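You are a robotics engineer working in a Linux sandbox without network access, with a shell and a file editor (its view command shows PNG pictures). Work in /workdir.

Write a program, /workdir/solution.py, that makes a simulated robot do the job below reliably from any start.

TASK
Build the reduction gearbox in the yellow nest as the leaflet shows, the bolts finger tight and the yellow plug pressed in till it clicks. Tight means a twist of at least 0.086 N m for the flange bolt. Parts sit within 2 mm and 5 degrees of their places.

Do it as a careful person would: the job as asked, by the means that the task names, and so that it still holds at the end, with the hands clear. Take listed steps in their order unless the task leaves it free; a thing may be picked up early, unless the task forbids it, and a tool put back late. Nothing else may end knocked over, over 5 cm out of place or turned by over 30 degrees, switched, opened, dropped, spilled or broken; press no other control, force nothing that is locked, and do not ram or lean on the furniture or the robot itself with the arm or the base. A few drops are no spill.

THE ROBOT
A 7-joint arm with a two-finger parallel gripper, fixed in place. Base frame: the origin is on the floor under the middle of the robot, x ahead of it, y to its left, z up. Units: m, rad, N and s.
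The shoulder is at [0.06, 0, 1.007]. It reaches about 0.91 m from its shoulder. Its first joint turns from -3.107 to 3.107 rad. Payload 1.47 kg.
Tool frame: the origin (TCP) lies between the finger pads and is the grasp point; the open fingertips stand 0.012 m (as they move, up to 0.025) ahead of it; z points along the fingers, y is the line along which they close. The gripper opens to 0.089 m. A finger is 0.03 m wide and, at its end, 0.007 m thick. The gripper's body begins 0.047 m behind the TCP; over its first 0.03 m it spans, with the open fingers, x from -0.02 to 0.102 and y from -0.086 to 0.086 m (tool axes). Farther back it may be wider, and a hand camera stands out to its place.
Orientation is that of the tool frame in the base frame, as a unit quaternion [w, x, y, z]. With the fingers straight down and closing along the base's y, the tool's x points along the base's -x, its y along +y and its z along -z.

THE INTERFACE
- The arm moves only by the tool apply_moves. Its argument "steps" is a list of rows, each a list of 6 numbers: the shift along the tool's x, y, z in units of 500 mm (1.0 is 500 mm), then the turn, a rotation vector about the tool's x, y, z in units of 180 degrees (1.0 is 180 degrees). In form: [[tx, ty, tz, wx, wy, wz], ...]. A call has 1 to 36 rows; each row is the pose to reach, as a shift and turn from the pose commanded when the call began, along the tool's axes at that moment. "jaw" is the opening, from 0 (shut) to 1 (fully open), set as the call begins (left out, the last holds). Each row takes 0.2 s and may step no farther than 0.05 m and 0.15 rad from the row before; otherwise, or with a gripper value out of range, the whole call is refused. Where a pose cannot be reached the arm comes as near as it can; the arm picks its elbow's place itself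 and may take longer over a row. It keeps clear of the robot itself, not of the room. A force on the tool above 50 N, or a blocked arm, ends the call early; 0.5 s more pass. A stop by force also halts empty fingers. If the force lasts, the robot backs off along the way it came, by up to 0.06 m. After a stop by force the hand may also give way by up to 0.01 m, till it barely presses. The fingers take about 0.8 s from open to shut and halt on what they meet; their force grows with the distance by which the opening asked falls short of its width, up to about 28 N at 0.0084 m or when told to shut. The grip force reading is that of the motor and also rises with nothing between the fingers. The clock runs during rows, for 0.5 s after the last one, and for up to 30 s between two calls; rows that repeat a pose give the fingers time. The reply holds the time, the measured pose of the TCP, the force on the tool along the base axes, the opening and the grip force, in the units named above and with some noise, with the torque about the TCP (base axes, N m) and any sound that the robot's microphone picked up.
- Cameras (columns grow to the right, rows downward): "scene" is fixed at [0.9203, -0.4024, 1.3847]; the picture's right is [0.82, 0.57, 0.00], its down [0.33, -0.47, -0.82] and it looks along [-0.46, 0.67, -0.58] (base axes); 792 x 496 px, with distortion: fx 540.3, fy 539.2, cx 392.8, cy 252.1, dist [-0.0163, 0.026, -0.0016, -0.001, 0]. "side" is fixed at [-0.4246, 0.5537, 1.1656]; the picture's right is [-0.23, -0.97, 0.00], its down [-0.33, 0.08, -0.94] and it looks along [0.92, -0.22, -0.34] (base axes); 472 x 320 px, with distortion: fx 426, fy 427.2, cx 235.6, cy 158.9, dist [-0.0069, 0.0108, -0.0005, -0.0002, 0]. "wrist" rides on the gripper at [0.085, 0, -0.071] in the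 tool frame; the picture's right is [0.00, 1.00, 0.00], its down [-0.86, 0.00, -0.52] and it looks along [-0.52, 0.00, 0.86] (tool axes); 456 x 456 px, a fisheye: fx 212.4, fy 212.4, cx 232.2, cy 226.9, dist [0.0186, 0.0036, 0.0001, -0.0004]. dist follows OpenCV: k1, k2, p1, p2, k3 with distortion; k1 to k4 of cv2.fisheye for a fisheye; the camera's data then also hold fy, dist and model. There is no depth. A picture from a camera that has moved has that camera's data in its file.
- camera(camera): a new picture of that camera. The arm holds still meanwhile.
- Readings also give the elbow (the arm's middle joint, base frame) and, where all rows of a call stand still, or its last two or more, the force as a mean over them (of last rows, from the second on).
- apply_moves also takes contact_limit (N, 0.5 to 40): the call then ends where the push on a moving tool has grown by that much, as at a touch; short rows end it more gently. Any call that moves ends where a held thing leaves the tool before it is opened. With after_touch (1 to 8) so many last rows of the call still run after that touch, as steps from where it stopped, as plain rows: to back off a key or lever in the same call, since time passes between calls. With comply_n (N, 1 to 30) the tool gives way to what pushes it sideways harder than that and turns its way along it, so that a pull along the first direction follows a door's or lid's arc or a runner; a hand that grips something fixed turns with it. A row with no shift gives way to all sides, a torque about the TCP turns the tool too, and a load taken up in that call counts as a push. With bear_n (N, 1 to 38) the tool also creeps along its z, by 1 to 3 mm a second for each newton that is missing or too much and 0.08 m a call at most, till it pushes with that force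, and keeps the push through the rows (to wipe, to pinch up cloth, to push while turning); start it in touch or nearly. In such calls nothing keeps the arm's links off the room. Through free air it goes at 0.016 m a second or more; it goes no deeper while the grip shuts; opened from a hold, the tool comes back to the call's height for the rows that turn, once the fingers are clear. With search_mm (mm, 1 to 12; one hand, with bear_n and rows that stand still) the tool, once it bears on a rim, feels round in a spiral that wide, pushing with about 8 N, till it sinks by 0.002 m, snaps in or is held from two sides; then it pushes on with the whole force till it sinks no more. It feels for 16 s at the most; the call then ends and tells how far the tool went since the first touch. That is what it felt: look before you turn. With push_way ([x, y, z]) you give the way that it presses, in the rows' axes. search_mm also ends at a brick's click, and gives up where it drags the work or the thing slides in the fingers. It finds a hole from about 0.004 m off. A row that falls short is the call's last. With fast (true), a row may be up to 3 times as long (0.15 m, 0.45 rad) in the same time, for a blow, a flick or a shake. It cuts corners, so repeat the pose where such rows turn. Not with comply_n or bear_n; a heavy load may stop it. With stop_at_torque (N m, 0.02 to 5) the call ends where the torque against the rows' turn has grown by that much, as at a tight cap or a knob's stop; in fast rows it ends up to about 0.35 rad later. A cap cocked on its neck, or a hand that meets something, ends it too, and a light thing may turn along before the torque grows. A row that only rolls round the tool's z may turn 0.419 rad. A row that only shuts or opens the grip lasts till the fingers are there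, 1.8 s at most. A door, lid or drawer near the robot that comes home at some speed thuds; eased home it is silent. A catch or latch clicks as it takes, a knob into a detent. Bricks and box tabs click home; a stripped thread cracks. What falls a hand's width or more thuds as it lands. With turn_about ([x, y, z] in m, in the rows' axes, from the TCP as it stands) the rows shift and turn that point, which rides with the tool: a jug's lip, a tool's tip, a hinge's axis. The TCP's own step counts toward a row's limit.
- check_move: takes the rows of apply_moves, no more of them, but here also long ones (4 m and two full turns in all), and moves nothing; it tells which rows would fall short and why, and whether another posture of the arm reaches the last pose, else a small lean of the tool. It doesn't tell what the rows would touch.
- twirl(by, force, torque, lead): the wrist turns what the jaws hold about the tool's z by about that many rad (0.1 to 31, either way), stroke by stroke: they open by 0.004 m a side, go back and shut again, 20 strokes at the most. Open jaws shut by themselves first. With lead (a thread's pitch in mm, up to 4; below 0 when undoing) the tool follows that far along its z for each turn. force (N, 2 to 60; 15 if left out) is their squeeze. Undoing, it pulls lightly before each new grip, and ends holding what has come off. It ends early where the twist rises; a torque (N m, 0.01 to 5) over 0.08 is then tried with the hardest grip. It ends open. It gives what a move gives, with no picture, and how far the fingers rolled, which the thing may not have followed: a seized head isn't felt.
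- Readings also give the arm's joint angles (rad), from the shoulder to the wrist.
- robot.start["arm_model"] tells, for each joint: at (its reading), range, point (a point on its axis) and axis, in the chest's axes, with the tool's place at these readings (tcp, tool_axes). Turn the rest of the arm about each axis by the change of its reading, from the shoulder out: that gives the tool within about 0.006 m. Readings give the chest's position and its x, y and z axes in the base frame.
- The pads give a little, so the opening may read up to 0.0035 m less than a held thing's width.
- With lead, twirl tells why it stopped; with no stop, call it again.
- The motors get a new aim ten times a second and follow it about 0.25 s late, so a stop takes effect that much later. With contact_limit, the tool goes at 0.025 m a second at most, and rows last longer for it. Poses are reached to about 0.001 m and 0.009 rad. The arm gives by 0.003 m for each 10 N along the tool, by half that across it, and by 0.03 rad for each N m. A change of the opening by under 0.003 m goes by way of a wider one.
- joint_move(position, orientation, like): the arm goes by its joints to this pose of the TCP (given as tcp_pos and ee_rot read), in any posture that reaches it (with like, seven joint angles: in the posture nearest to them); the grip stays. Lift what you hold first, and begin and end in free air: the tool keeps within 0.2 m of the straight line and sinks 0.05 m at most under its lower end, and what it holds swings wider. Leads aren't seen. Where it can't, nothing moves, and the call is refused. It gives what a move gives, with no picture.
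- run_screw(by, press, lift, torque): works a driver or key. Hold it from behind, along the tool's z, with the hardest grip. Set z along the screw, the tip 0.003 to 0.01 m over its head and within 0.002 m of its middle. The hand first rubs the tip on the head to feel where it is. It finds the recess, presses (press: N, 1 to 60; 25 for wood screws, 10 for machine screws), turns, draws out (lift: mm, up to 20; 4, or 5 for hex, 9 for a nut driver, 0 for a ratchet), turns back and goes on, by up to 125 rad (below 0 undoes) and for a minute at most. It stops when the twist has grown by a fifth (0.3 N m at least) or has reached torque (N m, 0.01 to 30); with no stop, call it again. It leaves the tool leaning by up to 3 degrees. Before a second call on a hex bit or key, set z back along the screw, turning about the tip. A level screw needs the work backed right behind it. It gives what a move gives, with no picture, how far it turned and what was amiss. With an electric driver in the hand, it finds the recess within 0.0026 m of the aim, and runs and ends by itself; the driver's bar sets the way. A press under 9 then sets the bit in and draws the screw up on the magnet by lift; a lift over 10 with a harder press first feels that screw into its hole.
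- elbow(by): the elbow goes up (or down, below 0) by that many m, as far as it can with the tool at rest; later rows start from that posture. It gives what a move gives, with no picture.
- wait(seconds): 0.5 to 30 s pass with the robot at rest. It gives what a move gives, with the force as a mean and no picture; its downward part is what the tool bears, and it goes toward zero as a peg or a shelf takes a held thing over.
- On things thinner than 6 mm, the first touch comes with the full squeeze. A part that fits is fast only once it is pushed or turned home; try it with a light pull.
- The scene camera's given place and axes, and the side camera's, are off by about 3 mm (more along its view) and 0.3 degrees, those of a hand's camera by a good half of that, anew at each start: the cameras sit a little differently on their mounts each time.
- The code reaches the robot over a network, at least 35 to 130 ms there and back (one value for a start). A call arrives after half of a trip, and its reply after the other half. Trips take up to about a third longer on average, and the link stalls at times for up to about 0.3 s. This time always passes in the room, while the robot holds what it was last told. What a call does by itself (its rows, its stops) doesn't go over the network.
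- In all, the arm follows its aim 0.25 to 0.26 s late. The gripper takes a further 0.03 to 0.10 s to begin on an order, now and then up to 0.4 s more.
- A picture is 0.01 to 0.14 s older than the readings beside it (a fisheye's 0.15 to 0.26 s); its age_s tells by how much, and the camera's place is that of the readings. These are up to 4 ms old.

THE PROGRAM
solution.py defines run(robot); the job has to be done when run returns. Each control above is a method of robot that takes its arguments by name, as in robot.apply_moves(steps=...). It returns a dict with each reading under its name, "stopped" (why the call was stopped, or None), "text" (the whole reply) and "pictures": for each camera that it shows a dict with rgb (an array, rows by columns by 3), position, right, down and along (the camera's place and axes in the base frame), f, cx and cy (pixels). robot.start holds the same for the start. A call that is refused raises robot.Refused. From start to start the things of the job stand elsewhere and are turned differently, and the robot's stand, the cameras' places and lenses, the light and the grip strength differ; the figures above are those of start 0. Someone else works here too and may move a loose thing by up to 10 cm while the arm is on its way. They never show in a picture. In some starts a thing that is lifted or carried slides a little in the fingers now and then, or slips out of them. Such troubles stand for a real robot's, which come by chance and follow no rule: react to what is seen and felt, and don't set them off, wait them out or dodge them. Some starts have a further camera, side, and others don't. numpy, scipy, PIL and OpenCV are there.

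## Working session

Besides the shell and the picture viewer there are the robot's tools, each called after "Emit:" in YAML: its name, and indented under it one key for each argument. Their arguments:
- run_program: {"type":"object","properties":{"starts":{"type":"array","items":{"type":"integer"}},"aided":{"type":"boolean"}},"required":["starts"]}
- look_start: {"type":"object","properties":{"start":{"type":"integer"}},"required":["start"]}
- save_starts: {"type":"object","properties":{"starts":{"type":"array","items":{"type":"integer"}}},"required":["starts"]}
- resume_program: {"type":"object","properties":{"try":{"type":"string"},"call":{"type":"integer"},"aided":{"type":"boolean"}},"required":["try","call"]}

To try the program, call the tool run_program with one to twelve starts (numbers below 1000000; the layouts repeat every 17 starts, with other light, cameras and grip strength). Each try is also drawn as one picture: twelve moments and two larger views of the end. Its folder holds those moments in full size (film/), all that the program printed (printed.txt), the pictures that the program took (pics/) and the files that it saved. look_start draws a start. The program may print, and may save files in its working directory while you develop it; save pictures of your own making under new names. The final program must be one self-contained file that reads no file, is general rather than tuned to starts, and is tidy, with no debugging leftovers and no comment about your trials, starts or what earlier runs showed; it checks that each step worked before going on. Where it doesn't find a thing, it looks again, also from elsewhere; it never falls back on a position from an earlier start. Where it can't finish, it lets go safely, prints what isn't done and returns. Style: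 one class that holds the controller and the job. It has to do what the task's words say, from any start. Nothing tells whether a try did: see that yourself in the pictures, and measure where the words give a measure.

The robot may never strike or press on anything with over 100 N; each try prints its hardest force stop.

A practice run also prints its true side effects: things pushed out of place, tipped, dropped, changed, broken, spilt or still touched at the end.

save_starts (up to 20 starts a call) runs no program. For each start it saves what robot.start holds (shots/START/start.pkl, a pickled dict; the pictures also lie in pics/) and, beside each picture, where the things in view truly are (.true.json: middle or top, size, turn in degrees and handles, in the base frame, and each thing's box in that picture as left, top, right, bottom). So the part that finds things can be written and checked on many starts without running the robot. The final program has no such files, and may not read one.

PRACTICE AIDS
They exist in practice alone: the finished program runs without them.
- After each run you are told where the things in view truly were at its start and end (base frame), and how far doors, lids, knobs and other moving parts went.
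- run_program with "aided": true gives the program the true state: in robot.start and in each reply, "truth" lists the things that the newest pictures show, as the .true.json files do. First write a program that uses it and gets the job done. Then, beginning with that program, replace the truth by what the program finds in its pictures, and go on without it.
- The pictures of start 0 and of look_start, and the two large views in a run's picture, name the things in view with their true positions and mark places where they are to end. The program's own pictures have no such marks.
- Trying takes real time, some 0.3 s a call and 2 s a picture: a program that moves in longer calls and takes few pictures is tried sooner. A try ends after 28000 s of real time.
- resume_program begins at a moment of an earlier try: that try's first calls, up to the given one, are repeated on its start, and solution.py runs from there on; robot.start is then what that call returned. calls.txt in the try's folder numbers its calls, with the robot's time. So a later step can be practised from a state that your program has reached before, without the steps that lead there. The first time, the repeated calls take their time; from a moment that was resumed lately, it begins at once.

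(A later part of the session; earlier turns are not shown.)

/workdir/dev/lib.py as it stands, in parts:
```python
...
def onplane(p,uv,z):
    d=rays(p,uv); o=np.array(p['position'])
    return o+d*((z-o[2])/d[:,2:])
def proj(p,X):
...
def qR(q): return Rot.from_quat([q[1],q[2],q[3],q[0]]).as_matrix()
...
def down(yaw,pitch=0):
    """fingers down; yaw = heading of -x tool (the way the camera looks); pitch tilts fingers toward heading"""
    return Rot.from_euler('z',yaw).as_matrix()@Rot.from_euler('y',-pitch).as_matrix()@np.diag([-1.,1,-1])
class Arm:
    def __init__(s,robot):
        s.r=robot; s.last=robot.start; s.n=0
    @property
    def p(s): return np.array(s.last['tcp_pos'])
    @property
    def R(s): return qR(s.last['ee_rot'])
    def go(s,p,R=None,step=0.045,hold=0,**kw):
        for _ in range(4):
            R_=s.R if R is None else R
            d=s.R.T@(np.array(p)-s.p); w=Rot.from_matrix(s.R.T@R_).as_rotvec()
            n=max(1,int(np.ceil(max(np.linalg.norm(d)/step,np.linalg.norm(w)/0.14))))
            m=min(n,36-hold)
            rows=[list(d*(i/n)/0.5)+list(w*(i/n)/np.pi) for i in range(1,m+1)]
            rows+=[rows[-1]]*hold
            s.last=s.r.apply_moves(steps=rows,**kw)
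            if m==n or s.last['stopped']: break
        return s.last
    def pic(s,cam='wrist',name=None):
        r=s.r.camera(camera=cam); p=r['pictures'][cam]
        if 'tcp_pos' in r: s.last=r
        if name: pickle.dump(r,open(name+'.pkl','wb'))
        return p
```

View /workdir/v/leaf.png

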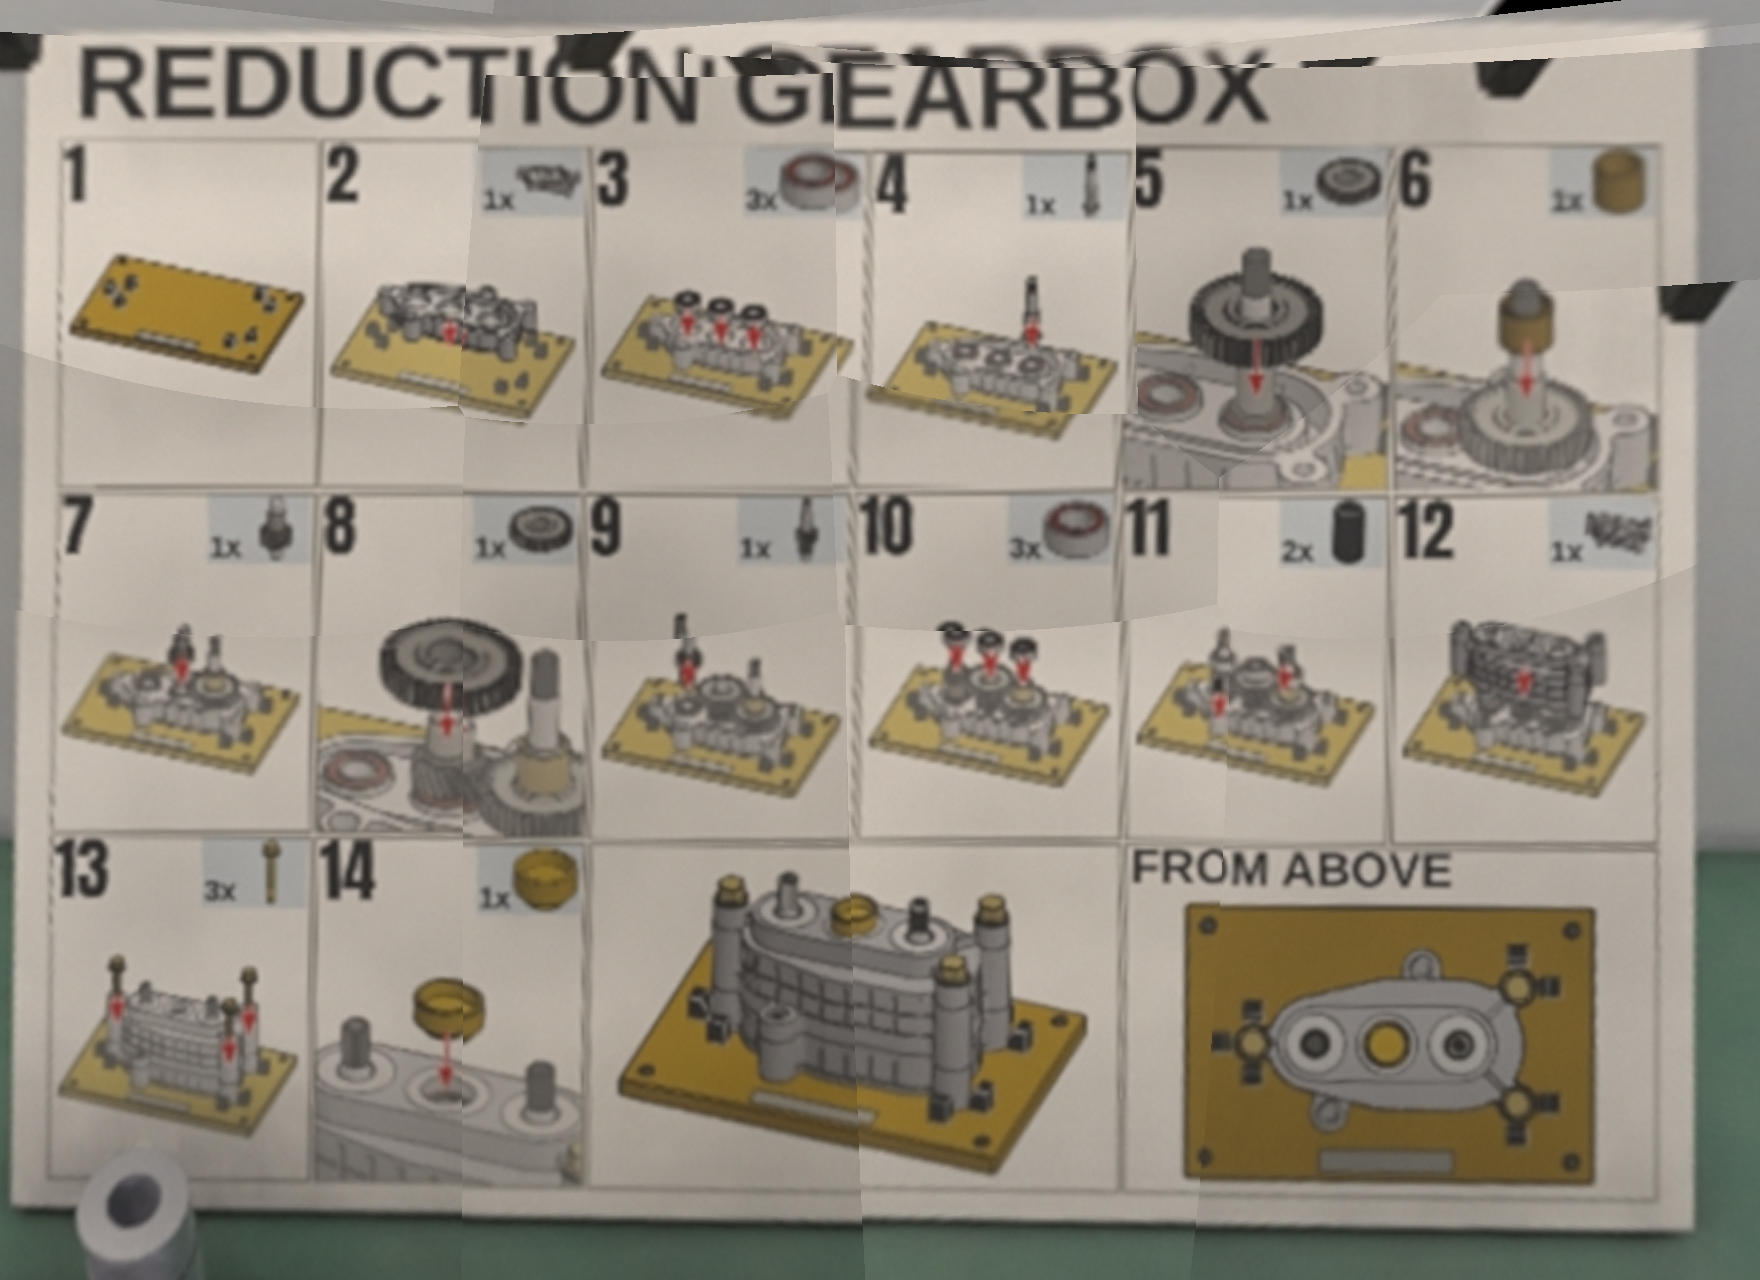

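```bash
cd /workdir; python3 - <<'E'
s=open('dev/lib.py').read()
s=s[:s.index('class Arm')]+'''
CAM=np.array([0.085,0,-0.071])
class Arm:
    def __init__(s,robot):
        s.r=robot; s.last=robot.start; s.sync()
    def sync(s): s.cp=s.p; s.cR=s.R
    @property
    def p(s): return np.array(s.last['tcp_pos'])
    @property
    def R(s): return qR(s.last['ee_rot'])
    @property
    def F(s): return np.array(s.last['wrist_force'])
    def path(s,pts,step=0.045,hold=0,rstep=0.14,**kw):
        poses=[];p0,R0=s.cp,s.cR
        for p,R in pts:
            p=np.array(p,float); R=R0 if R is None else R
            w=Rot.from_matrix(R0.T@R).as_rotvec()
            n=max(1,int(np.ceil(max(np.linalg.norm(p-p0)/step,np.linalg.norm(w)/rstep))))
            poses+=[(p0+(p-p0)*i/n,R0@Rot.from_rotvec(w*i/n).as_matrix()) for i in range(1,n+1)]
            p0,R0=p,R
        poses+=[poses[-1]]*hold
        while poses:
            m=0
            while m<min(36,len(poses)) and Rot.from_matrix(s.cR.T@poses[m][1]).magnitude()<3.0: m+=1
            c,poses=poses[:m],poses[m:]
            rows=[list(s.cR.T@(p-s.cp)/0.5)+list(Rot.from_matrix(s.cR.T@R).as_rotvec()/np.pi) for p,R in c]
            s.last=s.r.apply_moves(steps=rows,**kw)
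            s.cp,s.cR=c[-1]
            if s.last['stopped']: s.sync(); break
        return s.last
    def go(s,p,R=None,**kw): return s.path([(p,R)],**kw)
    def pic(s,cam='wrist',name=None):
        r=s.r.camera(camera=cam); p=r['pictures'][cam]
        if 'tcp_pos' in r: s.last=r
        if name: pickle.dump(r,open(name+'.pkl','wb'))
        return p
    def say(s,tag=''):
        l=s.last
        e=Rot.from_matrix(s.R@s.cR.T).as_rotvec()
        print(tag,'t',l['clock'],'p',l['tcp_pos'],'err',((s.p-s.cp)*1e3).round(1),(e*1e3).round(0),'F',l['wrist_force'],'w',l['width'],'g',l['gripper_force'],l['stopped'] or '')
'''
open('dev/lib.py','w').write(s)
E
cat > solution.py <<'E'
import sys,time,os
sys.path.insert(0,'/workdir/dev')
from lib import *
def run(robot):
    a=Arm(robot)
    def shot(name,c,yaw,pitch=0,up=0.93):
        R=down(np.radians(yaw),np.radians(pitch)); p=np.array(c)-R@CAM
        pts=[(p,R)]
        if up: pts=[([*a.cp[:2],max(up,a.cp[2])],None),([*p[:2],max(up,p[2])],R),(p,R)]
        a.path(pts,hold=3); a.say(name); a.pic('wrist',name)
    # calibration views over nest / plate
    k=0
    for c,yaw,pit in [((0.52,0.33,0.97),45,0),((0.52,0.33,0.97),0,0),((0.54,0.30,0.97),-45,0),((0.56,0.27,0.95),-90,0),((0.60,0.30,0.95),-135,0),((0.5,0.3,0.95),45,20),((0.5,0.36,0.95),90,0),((0.55,0.36,0.95),135,0),((0.55,0.3,0.95),135,20)]:
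        shot(f'C{k}',c,yaw,pit,up=0); k+=1
    shot('case0',(0.308,0.446,0.86),135,10)
    shot('case1',(0.335,0.415,0.82),135,35,up=0)
    shot('case2',(0.29,0.465,0.82),135,35,up=0)
    shot('gear0',(0.232,0.575,0.79),135,40)
    shot('gear1',(0.262,0.545,0.78),135,40,up=0)
    shot('gear2',(0.349,0.687,0.79),135,40)
    shot('spacer',(0.387,0.592,0.81),135,40)
    shot('cover0',(0.47,0.515,0.88),135,20)
    shot('cover1',(0.53,0.46,0.84),135,40)
    shot('sis',(0.575,0.325,0.82),135,60,up=0.95)
    shot('brg',(0.46,0.194,0.79),0,40)
    shot('lay0',(0.731,0.011,0.85),-45,40)
    shot('lay1',(0.70,-0.05,0.80),60,60,up=0.95)
    shot('pds',(0.788,0.155,0.89),45,40,up=0.95)
    shot('pds1',(0.74,0.19,0.82),-45,65,up=0.96)
    shot('plug',(0.64,0.16,0.82),-45,40,up=0.96)
E
```

```text
(no output)
```

Emit:
run_program:
  starts: [0]
  aided: true

```text
start 0: the program ran to its end; ended at 55 s after 51 calls; force stops 0; side effects: none; picture: runs/003_start0/film.png
truly, at the start (base frame, m): lower reducer case middle [0.308, 0.446, 0.743], turned -51.0 degrees; reducer cover middle [0.47, 0.515, 0.757], turned -133.0 degrees; sealed ball bearing middle [0.664, 0.051, 0.736], turned -94.0 degrees; sealed ball bearing middle [0.433, 0.327, 0.736], turned -47.0 degrees; sealed ball bearing middle [0.46, 0.194, 0.736], turned 135.0 degrees; sealed ball bearing middle [0.697, 0.335, 0.736], turned -40.0 degrees; sealed ball bearing middle [0.55, 0.218, 0.736], turned -82.0 degrees; sealed ball bearing middle [0.592, 0.14, 0.736], turned -161.0 degrees; splined input shaft middle [0.529, 0.369, 0.786], turned -107.0 degrees; short layshaft middle [0.731, 0.011, 0.759], turned -51.0 degrees; plain drive shaft middle [0.788, 0.155, 0.784], turned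 -45.0 degrees; reducer gear middle [0.232, 0.575, 0.736], turned 27.0 degrees; reducer gear middle [0.349, 0.687, 0.736], turned -135.0 degrees; brass spacer tube middle [0.387, 0.592, 0.739], turned 121.0 degrees; black dowel middle [0.67, 0.366, 0.741], turned -121.0 degrees; black dowel middle [0.798, 0.223, 0.741], turned -2.0 degrees
truly, at the end (base frame, m): lower reducer case middle [0.308, 0.446, 0.743], turned -51.0 degrees; reducer cover middle [0.47, 0.515, 0.757], turned -133.0 degrees; sealed ball bearing middle [0.664, 0.051, 0.736], turned -94.0 degrees; sealed ball bearing middle [0.433, 0.327, 0.736], turned -47.0 degrees; sealed ball bearing middle [0.46, 0.194, 0.736], turned 135.0 degrees; sealed ball bearing middle [0.697, 0.335, 0.736], turned -40.0 degrees; sealed ball bearing middle [0.55, 0.218, 0.736], turned -82.0 degrees; sealed ball bearing middle [0.592, 0.14, 0.736], turned -161.0 degrees; splined input shaft middle [0.529, 0.369, 0.786], turned -107.0 degrees; short layshaft middle [0.731, 0.011, 0.759], turned -51.0 degrees; plain drive shaft middle [0.788, 0.155, 0.784], turned -45.0 degrees; reducer gear middle [0.232, 0.575, 0.736], turned 27.0 degrees; reducer gear middle [0.349, 0.687, 0.736], turned -135.0 degrees; brass spacer tube middle [0.387, 0.592, 0.739], turned 121.0 degrees; black dowel middle [0.67, 0.366, 0.741], turned -121.0 degrees; black dowel middle [0.798, 0.223, 0.741], turned -2.0 degrees
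 w 0.089 g 0.0 
C3 t 11.2 p [0.5591, 0.1843, 0.8788] err [-0.9 -0.7 -0.2] [-1.  4. -3.] F [0.5, 0.0, -0.1] w 0.089 g 0.1 
C4 t 13.8 p [0.5402, 0.2404, 0.8792] err [0.3 0.5 0.2] [-3. -3.  0.] F [-0.1, 0.8, -0.5] w 0.089 g 0.1 
C5 t 20.4 p [0.5736, 0.3738, 0.9123] err [-0.1  0.1 -0.1] [ 2. -3.  1.] F [-0.5, 0.0, -0.8] w 0.089 g 0.0 
C6 t 23.2 p [0.5001, 0.4451, 0.8782] err [ 0.1  0.1 -0.8] [ 0. -0. -0.] F [-1.3, -0.8, 0.8] w 0.089 g 0.1 
C7 t 25.8 p [0.4904, 0.4197, 0.8793] err [ 0.5 -0.4  0.3] [-1. -2. -2.] F [0.6, 0.4, -0.4] w 0.089 g 0.0 
C8 t 27.7 p [0.4762, 0.3736, 0.9127] err [-0.1 -0.1  0.3] [-4. -1. -2.] F [-0.3, 0.0, 0.4] w 0.089 g 0.1 
case0 t 31.3 p [0.2403, 0.5148, 0.8036] err [ 0.2  0.9 -1.2] [-0.  1.  0.] F [0.1, 0.2, -0.5] w 0.089 g 0.1 
case1 t 33.5 p [0.2571, 0.4935, 0.8108] err [0.1 0.5 0.2] [-2.  1.  1.] F [0.0, 0.0, -0.4] w 0.089 g 0.1 
case2 t 35.3 p [0.211, 0.5429, 0.8103] err [-1.  -0.1 -0.3] [-2.  1.  1.] F [1.0, 0.5, -0.3] w 0.089 g 0.0 
gear0 t 38.6 p [0.1533, 0.6538, 0.7924] err [-0.4  0.5  2.2] [ 2. -1. -2.] F [0.2, -0.1, -0.5] w 0.089 g 0.0 
gear1 t 40.2 p [0.1842, 0.6237, 0.783] err [0.5 0.4 2.8] [ 2. -1. -2.] F [0.0, -0.9, 0.7] w 0.089 g 0.0 
gear2 t 42.9 p [0.2631, 0.7548, 0.9288] err [ -7.6 -10.5 138.6] [-1. -2. -1.] F [-1.1, -0.5, 0.0] w 0.089 g 0.2 
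spacer t 44.6 p [0.2625, 0.7533, 0.9397] err [-46.2  83.  129.5] [ 2. -1. -2.] F [0.1, 0.4, -0.5] w 0.089 g 0.1 
cover0 t 45.8 p [0.2621, 0.7511, 0.9509] err [-134.2  162.4  108.5] [251. 245.  -2.] F [0.3, 0.5, -0.5] w 0.089 g 0.0 
cover1 t 47.0 p [0.2725, 0.7388, 0.9949] err [-179.2  200.5  154.7] [ 9. -7. -8.] F [0.6, -0.4, 1.6] w 0.089 g 0.5 
sis t 48.1 p [0.2696, 0.7368, 1.003] err [-231.9  338.3  144.9] [-243. -249.   -6.] F [0.5, -0.6, 0.8] w 0.089 g 0.1 
brg t 49.8 p [0.2681, 0.7369, 1.0066] err [-302.7  542.9  216.4] [-1.000e+00 -6.000e+00  2.351e+03] F [0.1, 0.0, 0.3] w 0.089 g 0.1 
lay0 t 50.9 p [0.2675, 0.7345, 1.0177] err [-541.8  801.8  167.5] [ -15.   -7. 3133.] F [-0.7, 0.2, 0.6] w 0.089 g 0.0 
lay1 t 51.9 p [0.2669, 0.7337, 1.0211] err [-485.1  693.6  183. ] [-376.  -60. 1284.] F [0.1, 0.7, 0.1] w 0.089 g 0.1 
pds t 52.9 p [0.2661, 0.7332, 1.0233] err [-600.2  499.9  133.1] [  -6.  -11. 1560.] F [0.1, 0.0, -0.7] w 0.089 g 0.1 
pds1 t 54.0 p [0.2662, 0.7325, 1.0292] err [-544.7  613.4  162.2] [-494.  471. 3051.] F [-0.2, 0.1, 0.0] w 0.089 g 0.1 
plug t 55.0 p [0.2643, 0.7329, 1.0306] err [-454.   651.2  210.4] [ -19.  -11. 3129.] F [0.1, 0.2, -0.3] w 0.089 g 0.0
```

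```bash
cd /workdir; cat > dev/mont.py <<'E'
import sys,pickle,cv2,numpy as np
def mont(ims,cols,out):
    h=max(i.shape[0] for i in ims);w=max(i.shape[1] for i in ims)
    ims=[cv2.copyMakeBorder(i,0,h-i.shape[0],0,w-i.shape[1],cv2.BORDER_CONSTANT) for i in ims]
    while len(ims)%cols: ims.append(ims[0]*0)
    cv2.imwrite(out,np.vstack([np.hstack(ims[k:k+cols]) for k in range(0,len(ims),cols)]))
def load(f,cam='wrist'): return pickle.load(open(f,'rb'))['pictures'][cam]
if __name__=='__main__':
    d,cols,sc=sys.argv[1],int(sys.argv[2]),float(sys.argv[3])
    ims=[]
    for n in sys.argv[4:]:
        im=load(f'{d}/{n}.pkl')['rgb'][...,::-1]
        im=cv2.resize(im,None,fx=sc,fy=sc,interpolation=cv2.INTER_CUBIC)
        cv2.putText(im,n,(3,18),0,0.6,(0,255,255),1); ims.append(im)
    mont(ims,cols,'/workdir/v/m.png')
E
python3 dev/mont.py runs/003_start0 3 1.25 C0 C3 case0 case1 gear0 gear1; python3 -c "
import pickle
print(pickle.load(open('runs/003_start0/gear2.pkl','rb'))['text'])
print(pickle.load(open('runs/003_start0/gear2.pkl','rb')).keys())"
```

```text
taken
dict_keys(['stopped', 'text', 'taken', 'truth', 'pictures'])
```

View /workdir/v/m.png

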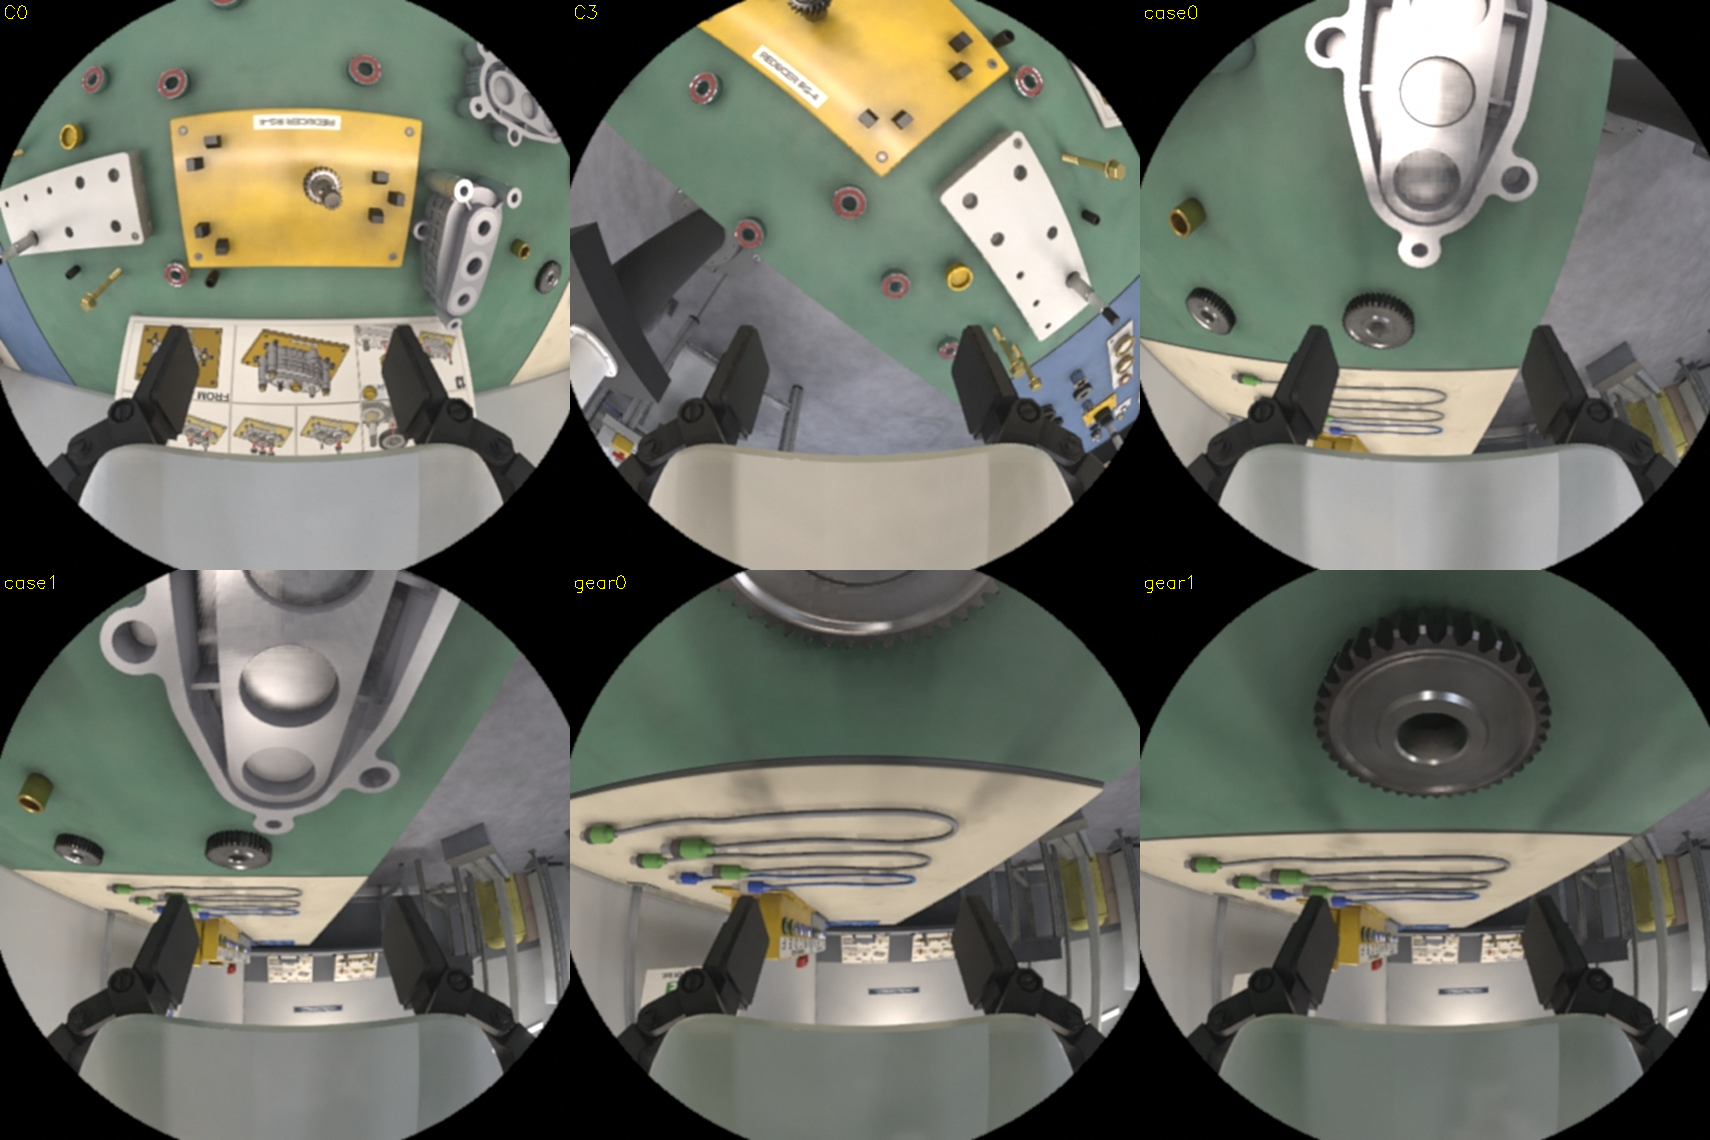

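```bash
cd /workdir; cat >> dev/lib.py <<'E'
SH=np.array([0.06,0,1.007])
def reach(p,R):
    z=R[:,2]; d=np.array(p)-0.2468*z-SH; h=d@z; rho=np.linalg.norm(d-h*z)
    return np.hypot(rho-0.076,h)
def azim(p): return np.arctan2(p[1]-SH[1],p[0]-SH[0])
def wrap(a): return (a+np.pi)%(2*np.pi)-np.pi
def yaw_of(R): return np.arctan2(-R[0,1],R[1,1])
def travel(a,p,R,up=0.93,hold=3,**kw):
    p=np.array(p,float); p0=a.cp.copy(); R0=a.cR
    y0=azim(p0)+np.pi+wrap(yaw_of(R0)-azim(p0)-np.pi); y1=azim(p)+np.pi+wrap(yaw_of(R)-azim(p)-np.pi)
    t0=Rot.from_matrix(Rot.from_euler('z',-y0).as_matrix()@R0@np.diag([-1.,1,-1])).as_rotvec()
    t1=Rot.from_matrix(Rot.from_euler('z',-y1).as_matrix()@R@np.diag([-1.,1,-1])).as_rotvec()
    A=np.array([*p0[:2],max(up,p0[2])]);B=np.array([*p[:2],max(up,p[2])])
    n=max(1,int(np.ceil(max(np.linalg.norm(B-A)/0.044,np.hypot(abs(y1-y0),np.linalg.norm(t1-t0))/0.135))))
    pts=[(A,R0)] if A[2]>p0[2] else []
    for i in range(1,n+1):
        f=i/n; pts.append((A+(B-A)*f,Rot.from_euler('z',y0+(y1-y0)*f).as_matrix()@Rot.from_rotvec(t0+(t1-t0)*f).as_matrix()@np.diag([-1.,1,-1])))
    if B[2]>p[2]: pts.append((p,R))
    r=a.path(pts,hold=hold,**kw)
    if np.linalg.norm(a.p-a.cp)>0.006: print('SHORT',r['text']); a.sync()
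    return r
def truth(r,name): return [t for t in r['truth'] if name in t['name']] if isinstance(r['truth'],list) else [t for t in r['truth']['things'] if name in t['name']]
E
cat > solution.py <<'E'
import sys,time,os
sys.path.insert(0,'/workdir/dev')
from lib import *
def run(robot):
    a=Arm(robot); t0=time.time()
    log=open('log.txt','w'); so=sys.stdout; sys.stdout=log
    st=int(os.getcwd().split('start')[-1])
    print(str(robot.start['truth'])[:300])
    def look(name,tgt,dist,elev,yaw,pitch,up=0.93):
        y=np.radians(yaw);e=np.radians(elev)
        c=np.array(tgt)+dist*np.array([-np.cos(y)*np.cos(e),-np.sin(y)*np.cos(e),np.sin(e)])
        R=down(y,np.radians(pitch)); p=c-R@CAM
        if reach(p,R)>0.64: print('skip',name,reach(p,R)); return
        travel(a,p,R,up); a.say(name); a.pic('wrist',name)
    def T(n,i=0): return np.array(truth(robot.start,n)[i]['centre'])
    if st==12:
        look('lay0',T('layshaft'),0.11,90,180,10)
        look('lay1',T('layshaft'),0.11,90,270,10,0)
        look('case0',T('case'),0.13,90,270,0)
        look('case1',T('case'),0.13,90,180,0,0)
        look('case2',T('case'),0.13,60,180,10,0)
        look('case3',T('case'),0.13,45,270,20,0)
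        look('case4',T('case'),0.13,45,360,20,0)
        look('gear0',T('gear',1),0.09,85,270,20)
        look('gear1',T('gear',1),0.08,45,130,30)
        look('brg0',(0.2,0.26,0.736),0.09,85,270,20)
        look('brg1',(0.2,0.26,0.736),0.075,45,120,30)
        look('dow0',(0.31,0.12,0.741),0.07,45,-20,30)
    if st==15:
        look('sis0',T('input'),0.11,90,270,10)
        look('sis1',T('input'),0.11,90,90,10)
        look('pds0',T('drive'),0.11,45,120,30,0.96)
        look('pds1',T('drive'),0.09,20,-60,50,0.96)
        look('lay0',T('layshaft'),0.09,30,120,45,0.96)
        look('spacer0',T('spacer'),0.08,45,90,30)
        look('dow0',(0.34,0.51,0.736),0.1,80,140,20)
    if st==10:
        c=T('cover')
        look('cov0',c,0.16,90,235,0)
        look('cov1',c,0.16,90,145,0,0)
        look('cov2',c,0.15,45,145,25,0)
        look('cov3',c,0.15,45,100,25,0)
        look('cov4',c,0.15,45,235,20,0)
        look('cov5',c,0.15,45,325,25,0)
        look('cov6',c,0.15,30,375,35,0)
        look('plug0',(0.37,0.5,0.736),0.09,70,120,20)
    sys.stdout=so; print(time.time()-t0,a.last['clock'])
E
```

```text
(no output)
```

Emit:
run_program:
  starts: [12,15,10]
  aided: true

```text
start 12: the program ran to its end; ended at 63 s after 26 calls; force stops 0; side effects: none; picture: runs/004_start12/film.png
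truly, at the start (base frame, m): lower reducer case middle [0.09, 0.449, 0.743], turned -54.0 degrees; reducer cover middle [0.245, 0.708, 0.757], turned 60.0 degrees; sealed ball bearing middle [0.202, 0.256, 0.736], turned 120.0 degrees; sealed ball bearing middle [0.259, 0.294, 0.736], turned -12.0 degrees; sealed ball bearing middle [0.476, -0.002, 0.736], turned 103.0 degrees; sealed ball bearing middle [0.485, 0.355, 0.736], turned -112.0 degrees; sealed ball bearing middle [0.586, 0.017, 0.736], turned 12.0 degrees; sealed ball bearing middle [0.499, 0.075, 0.736], turned 100.0 degrees; splined input shaft middle [0.166, 0.324, 0.774], turned 119.0 degrees; short layshaft middle [0.299, 0.25, 0.742], turned 68.0 degrees; plain drive shaft middle [0.576, 0.155, 0.784], turned -45.0 degrees; reducer gear middle [-0.055, 0.526, 0.736], turned -103.0 degrees; reducer gear middle [0.157, 0.591, 0.736], turned -4.0 degrees; brass spacer tube middle [0.297, 0.219, 0.739], turned -142.0 degrees; black dowel middle [0.414, 0.447, 0.741], turned 34.0 degrees; black dowel middle [0.313, 0.119, 0.741], turned -78.0 degrees
truly, at the end (base frame, m): lower reducer case middle [0.09, 0.449, 0.743], turned -54.0 degrees; reducer cover middle [0.245, 0.708, 0.757], turned 60.0 degrees; sealed ball bearing middle [0.202, 0.256, 0.736], turned 120.0 degrees; sealed ball bearing middle [0.259, 0.294, 0.736], turned -12.0 degrees; sealed ball bearing middle [0.476, -0.002, 0.736], turned 103.0 degrees; sealed ball bearing middle [0.485, 0.355, 0.736], turned -112.0 degrees; sealed ball bearing middle [0.586, 0.017, 0.736], turned 12.0 degrees; sealed ball bearing middle [0.499, 0.075, 0.736], turned 100.0 degrees; splined input shaft middle [0.166, 0.324, 0.774], turned 119.0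 degrees; short layshaft middle [0.299, 0.25, 0.742], turned 68.0 degrees; plain drive shaft middle [0.576, 0.155, 0.784], turned -45.0 degrees; reducer gear middle [-0.055, 0.526, 0.736], turned -103.0 degrees; reducer gear middle [0.157, 0.591, 0.736], turned -4.0 degrees; brass spacer tube middle [0.297, 0.219, 0.739], turned -142.0 degrees; black dowel middle [0.414, 0.447, 0.741], turned 34.0 degrees; black dowel middle [0.313, 0.119, 0.741], turned -78.0 degrees
64.38705396652222 63.0

start 15: the program ran to its end; ended at 42 s after 17 calls; force stops 0; side effects: none; picture: runs/004_start15/film.png
truly, at the start (base frame, m): lower reducer case middle [0.094, 0.483, 0.743], turned 137.0 degrees; reducer cover middle [0.224, 0.782, 0.757], turned -61.0 degrees; sealed ball bearing middle [0.2, 0.525, 0.736], turned -30.0 degrees; sealed ball bearing middle [0.378, 0.159, 0.736], turned 59.0 degrees; sealed ball bearing middle [0.365, 0.29, 0.736], turned 111.0 degrees; sealed ball bearing middle [0.263, 0.272, 0.736], turned -177.0 degrees; sealed ball bearing middle [0.516, 0.316, 0.736], turned -11.0 degrees; sealed ball bearing middle [0.546, 0.04, 0.736], turned -113.0 degrees; splined input shaft middle [0.583, 0.057, 0.742], turned 50.0 degrees; short layshaft middle [0.279, 0.395, 0.771], turned -126.0 degrees; plain drive shaft middle [0.54, 0.191, 0.784], turned -45.0 degrees; reducer gear middle [0.106, 0.693, 0.736], turned -165.0 degrees; reducer gear middle [-0.007, 0.667, 0.736], turned -78.0 degrees; brass spacer tube middle [0.3, 0.218, 0.739], turned 70.0 degrees; black dowel middle [0.496, 0.082, 0.741], turned 114.0 degrees; black dowel middle [0.337, 0.51, 0.736], turned 145.0 degrees
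truly, at the end (base frame, m): lower reducer case middle [0.094, 0.483, 0.743], turned 137.0 degrees; reducer cover middle [0.224, 0.782, 0.757], turned -61.0 degrees; sealed ball bearing middle [0.2, 0.525, 0.736], turned -30.0 degrees; sealed ball bearing middle [0.378, 0.159, 0.736], turned 59.0 degrees; sealed ball bearing middle [0.365, 0.29, 0.736], turned 111.0 degrees; sealed ball bearing middle [0.263, 0.272, 0.736], turned -177.0 degrees; sealed ball bearing middle [0.516, 0.316, 0.736], turned -11.0 degrees; sealed ball bearing middle [0.546, 0.04, 0.736], turned -113.0 degrees; splined input shaft middle [0.583, 0.057, 0.742], turned 50.0 degrees; short layshaft middle [0.279, 0.395, 0.771], turned -126.0 degrees; plain drive shaft middle [0.54, 0.191, 0.784], turned -45.0 degrees; reducer gear middle [0.106, 0.693, 0.736], turned -165.0 degrees; reducer gear middle [-0.007, 0.667, 0.736], turned -78.0 degrees; brass spacer tube middle [0.3, 0.218, 0.739], turned 70.0 degrees; black dowel middle [0.496, 0.082, 0.741], turned 114.0 degrees; black dowel middle [0.337, 0.51, 0.736], turned 145.0 degrees
43.48752021789551 41.5

start 10: the program ran to its end; ended at 36 s after 17 calls; force stops 0; side effects: none; picture: runs/004_start10/film.png
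truly, at the start (base frame, m): lower reducer case middle [0.189, 0.512, 0.743], turned 47.0 degrees; reducer cover middle [0.244, 0.343, 0.757], turned -35.0 degrees; sealed ball bearing middle [0.399, 0.211, 0.736], turned -148.0 degrees; sealed ball bearing middle [0.349, 0.238, 0.736], turned 158.0 degrees; sealed ball bearing middle [0.691, 0.329, 0.736], turned -6.0 degrees; sealed ball bearing middle [0.521, 0.372, 0.736], turned -154.0 degrees; sealed ball bearing middle [0.685, 0.209, 0.736], turned 114.0 degrees; sealed ball bearing middle [0.587, 0.061, 0.736], turned 142.0 degrees; splined input shaft middle [0.525, 0.163, 0.774], turned -117.0 degrees; short layshaft middle [0.417, 0.183, 0.742], turned -46.0 degrees; plain drive shaft middle [0.611, 0.191, 0.784], turned -45.0 degrees; reducer gear middle [0.233, 0.65, 0.736], turned -159.0 degrees; reducer gear middle [0.092, 0.588, 0.736], turned 139.0 degrees; brass spacer tube middle [0.066, 0.466, 0.739], turned -144.0 degrees; black dowel middle [0.423, 0.256, 0.736], turned 34.0 degrees; black dowel middle [0.619, 0.092, 0.741], turned -125.0 degrees
truly, at the end (base frame, m): lower reducer case middle [0.189, 0.512, 0.743], turned 47.0 degrees; reducer cover middle [0.244, 0.343, 0.757], turned -35.0 degrees; sealed ball bearing middle [0.399, 0.211, 0.736], turned -148.0 degrees; sealed ball bearing middle [0.349, 0.238, 0.736], turned 158.0 degrees; sealed ball bearing middle [0.691, 0.329, 0.736], turned -6.0 degrees; sealed ball bearing middle [0.521, 0.372, 0.736], turned -154.0 degrees; sealed ball bearing middle [0.685, 0.209, 0.736], turned 114.0 degrees; sealed ball bearing middle [0.587, 0.061, 0.736], turned 142.0 degrees; splined input shaft middle [0.525, 0.163, 0.774], turned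 -117.0 degrees; short layshaft middle [0.417, 0.183, 0.742], turned -46.0 degrees; plain drive shaft middle [0.611, 0.191, 0.784], turned -45.0 degrees; reducer gear middle [0.233, 0.65, 0.736], turned -159.0 degrees; reducer gear middle [0.092, 0.588, 0.736], turned 139.0 degrees; brass spacer tube middle [0.066, 0.466, 0.739], turned -144.0 degrees; black dowel middle [0.423, 0.256, 0.736], turned 34.0 degrees; black dowel middle [0.619, 0.092, 0.741], turned -125.0 degrees
39.98262906074524 35.6
```

```bash
cd /workdir; ls -d runs/*; cut -c1-200 runs/*_start12/log.txt; grep -h -E "skip|SHORT" runs/*_start1[05]/log.txt
```

```text
runs/002_start0
runs/003_start0
runs/004_start10
runs/004_start12
runs/004_start15
[{'name': 'lower reducer case', 'centre': [0.09, 0.449, 0.743], 'size': [0.159, 0.096, 0.026], 'yaw': -54.0, 'tilt': 0, 'foot_top_z': [0.73, 0.756]}, {'name': 'reducer cover', 'centre': [0.245, 0.708,
lay0 t 7.3 p [0.2038, 0.2493, 0.8001] err [ 0.8 -0.7  3.3] [ 2. -0. -0.] F [0.4, -0.1, 0.3] w 0.0887 g 0.0 
lay1 t 11.1 p [0.3, 0.1547, 0.7972] err [1.  0.7 0.4] [-4. -0.  0.] F [0.2, -0.1, 0.6] w 0.0887 g 0.0 
case0 t 15.0 p [0.0913, 0.3651, 0.8021] err [1.3 1.1 0.1] [-3.  0. -3.] F [0.4, 0.7, 0.6] w 0.0887 g 0.1 
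case1 t 18.8 p [0.0054, 0.4483, 0.8025] err [ 0.4 -0.7  0.5] [-4.  2.  0.] F [0.6, 0.0, 0.4] w 0.0887 g 0.1 
case2 t 20.5 p [0.0556, 0.4489, 0.7988] err [-3.4 -0.1 -1.6] [ 4. -2.  2.] F [0.0, -0.7, -0.3] w 0.0887 g 0.1 
case3 t 24.3 p [0.0893, 0.4362, 0.7965] err [-0.7 -0.6 -0.8] [ 1. -1.  2.] F [-0.9, -0.2, 0.4] w 0.0887 g 0.2 
case4 t 28.0 p [0.1025, 0.4489, 0.7958] err [ 0.3 -0.1 -1.5] [-2.  1. -2.] F [0.4, 0.4, -0.2] w 0.0887 g 0.1 
gear0 t 33.2 p [0.1551, 0.4933, 0.7871] err [-1.9 -1.4 -0.9] [ 1. -1.  2.] F [0.1, -0.7, 0.3] w 0.0887 g 0.0 
gear1 t 39.9 p [0.1259, 0.6308, 0.7725] err [ 2.7 -0.5 -1.1] [-1.  1. -1.] F [0.2, 0.4, -0.3] w 0.0887 g 0.0 
brg0 t 46.7 p [0.1999, 0.1641, 0.7856] err [-0.1  0.4 -2.4] [-1. -3. -2.] F [-0.5, -0.7, -0.1] w 0.0887 g 0.1 
brg1 t 53.6 p [0.1707, 0.3107, 0.767] err [-1.3  2.1 -3. ] [ 1. -0. -3.] F [-0.5, 0.1, 0.2] w 0.0887 g 0.1 
dow0 t 63.0 p [0.3647, 0.1001, 0.7715] err [-1.3  0.5 -0. ] [-3. -4. -1.] F [-0.9, -0.6, 0.5] w 0.0887 g 0.0 
```

```bash
cd /workdir; cat > dev/crop.py <<'E'
import sys; sys.path.insert(0,'/workdir/dev')
from lib import *; from mont import *
def virt(p,tgt,size,n=420,up=(0,0,1)):
    """pinhole re-view centred on tgt, 'size' metres wide at the target"""
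    o=np.array(p['position']);t=np.array(tgt,float);a=t-o;a/=np.linalg.norm(a)
    upv=np.array(up,float)
    if abs(a@upv)>0.97: upv=np.array(p['down'])
    r=np.cross(a,upv);r/=np.linalg.norm(r);d=np.cross(a,r)
    g=(np.arange(n)-n/2+.5)*size/n;U,V=np.meshgrid(g,g)
    uv=proj(p,t+U[...,None]*r+V[...,None]*d).astype(np.float32)
    return cv2.remap(np.ascontiguousarray(p['rgb'][...,::-1]),uv[...,0],uv[...,1],cv2.INTER_CUBIC)
def lab(im,s): cv2.putText(im,s,(3,16),0,0.55,(0,255,255),1); return im
E
python3 - <<'E'
import sys; sys.path.insert(0,'/workdir/dev')
from crop import *
L=[(12,'lay0',(0.299,0.25,0.742),.08),(12,'lay1',(0.299,0.25,0.742),.08),(15,'lay0',(0.279,0.395,0.771),.08),(15,'sis0',(0.583,0.057,0.742),.11),(15,'sis1',(0.583,0.057,0.742),.11),(15,'pds0',(0.54,0.191,0.784),.11),(15,'pds1',(0.54,0.191,0.784),.11),(15,'spacer0',(0.3,0.218,0.739),.04),(12,'gear0',(0.157,0.591,0.736),.06),(12,'gear1',(0.157,0.591,0.736),.06),(12,'brg1',(0.202,0.256,0.736),.04),(12,'dow0',(0.313,0.119,0.741),.04)]
mont([lab(virt(load(f'runs/004_start{s}/{n}.pkl'),t,z),n) for s,n,t,z in L],4,'v/m.png')
E
```

```text
(no output)
```

View /workdir/v/m.png

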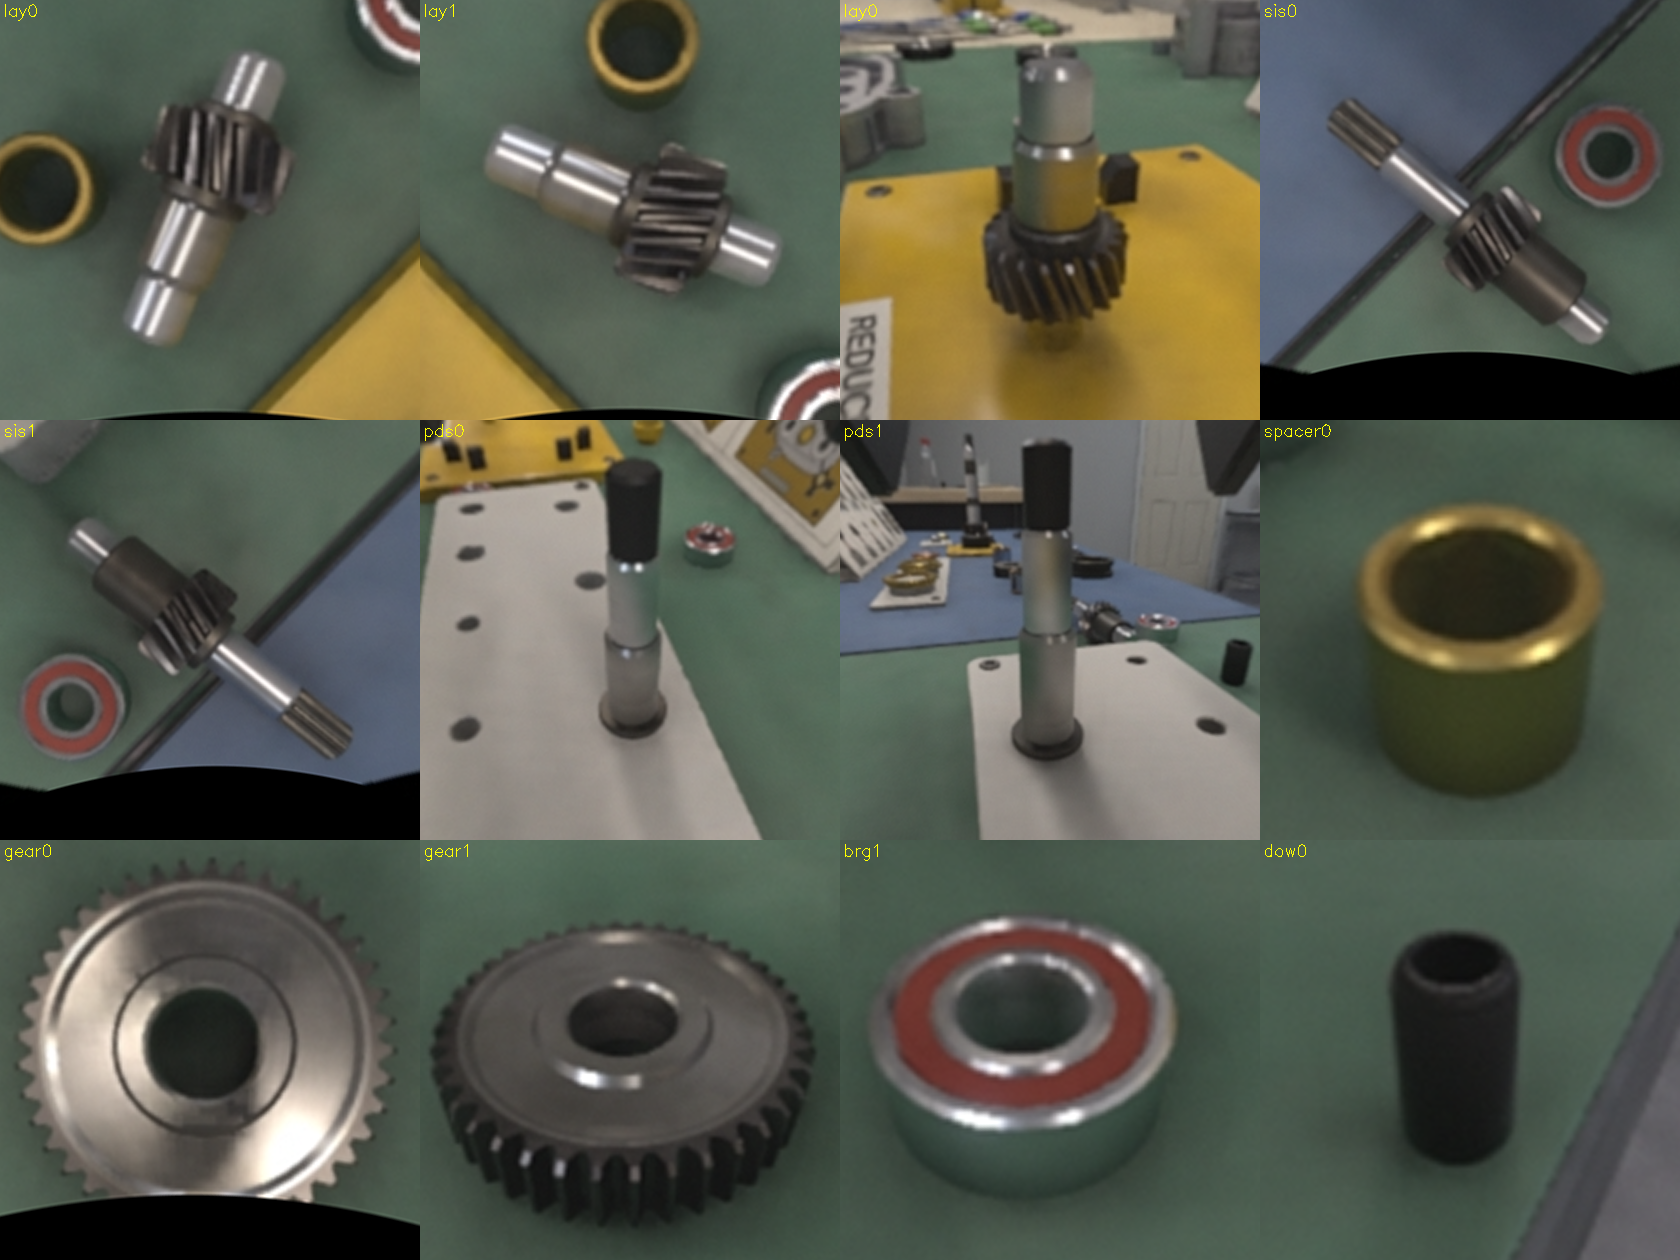

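```bash
cd /workdir; python3 - <<'E'
import sys; sys.path.insert(0,'/workdir/dev')
from crop import *
c=(0.09,0.449,0.743);v=(0.244,0.343,0.757)
L=[(12,'case0',c,.19),(12,'case2',c,.19),(12,'case3',c,.19),(10,'cov0',v,.21),(10,'cov2',v,.2),(10,'cov4',v,.21),(10,'cov5',v,.2),(10,'cov6',v,.2)]
ims=[lab(virt(load(f'runs/004_start{s}/{n}.pkl'),t,z,520),n) for s,n,t,z in L]
ims.append(cv2.resize(load('runs/004_start10/plug0.pkl')['rgb'][:260,100:360,::-1],(520,520),interpolation=cv2.INTER_CUBIC))
mont(ims,3,'v/m.png')
E
```

```text
(no output)
```

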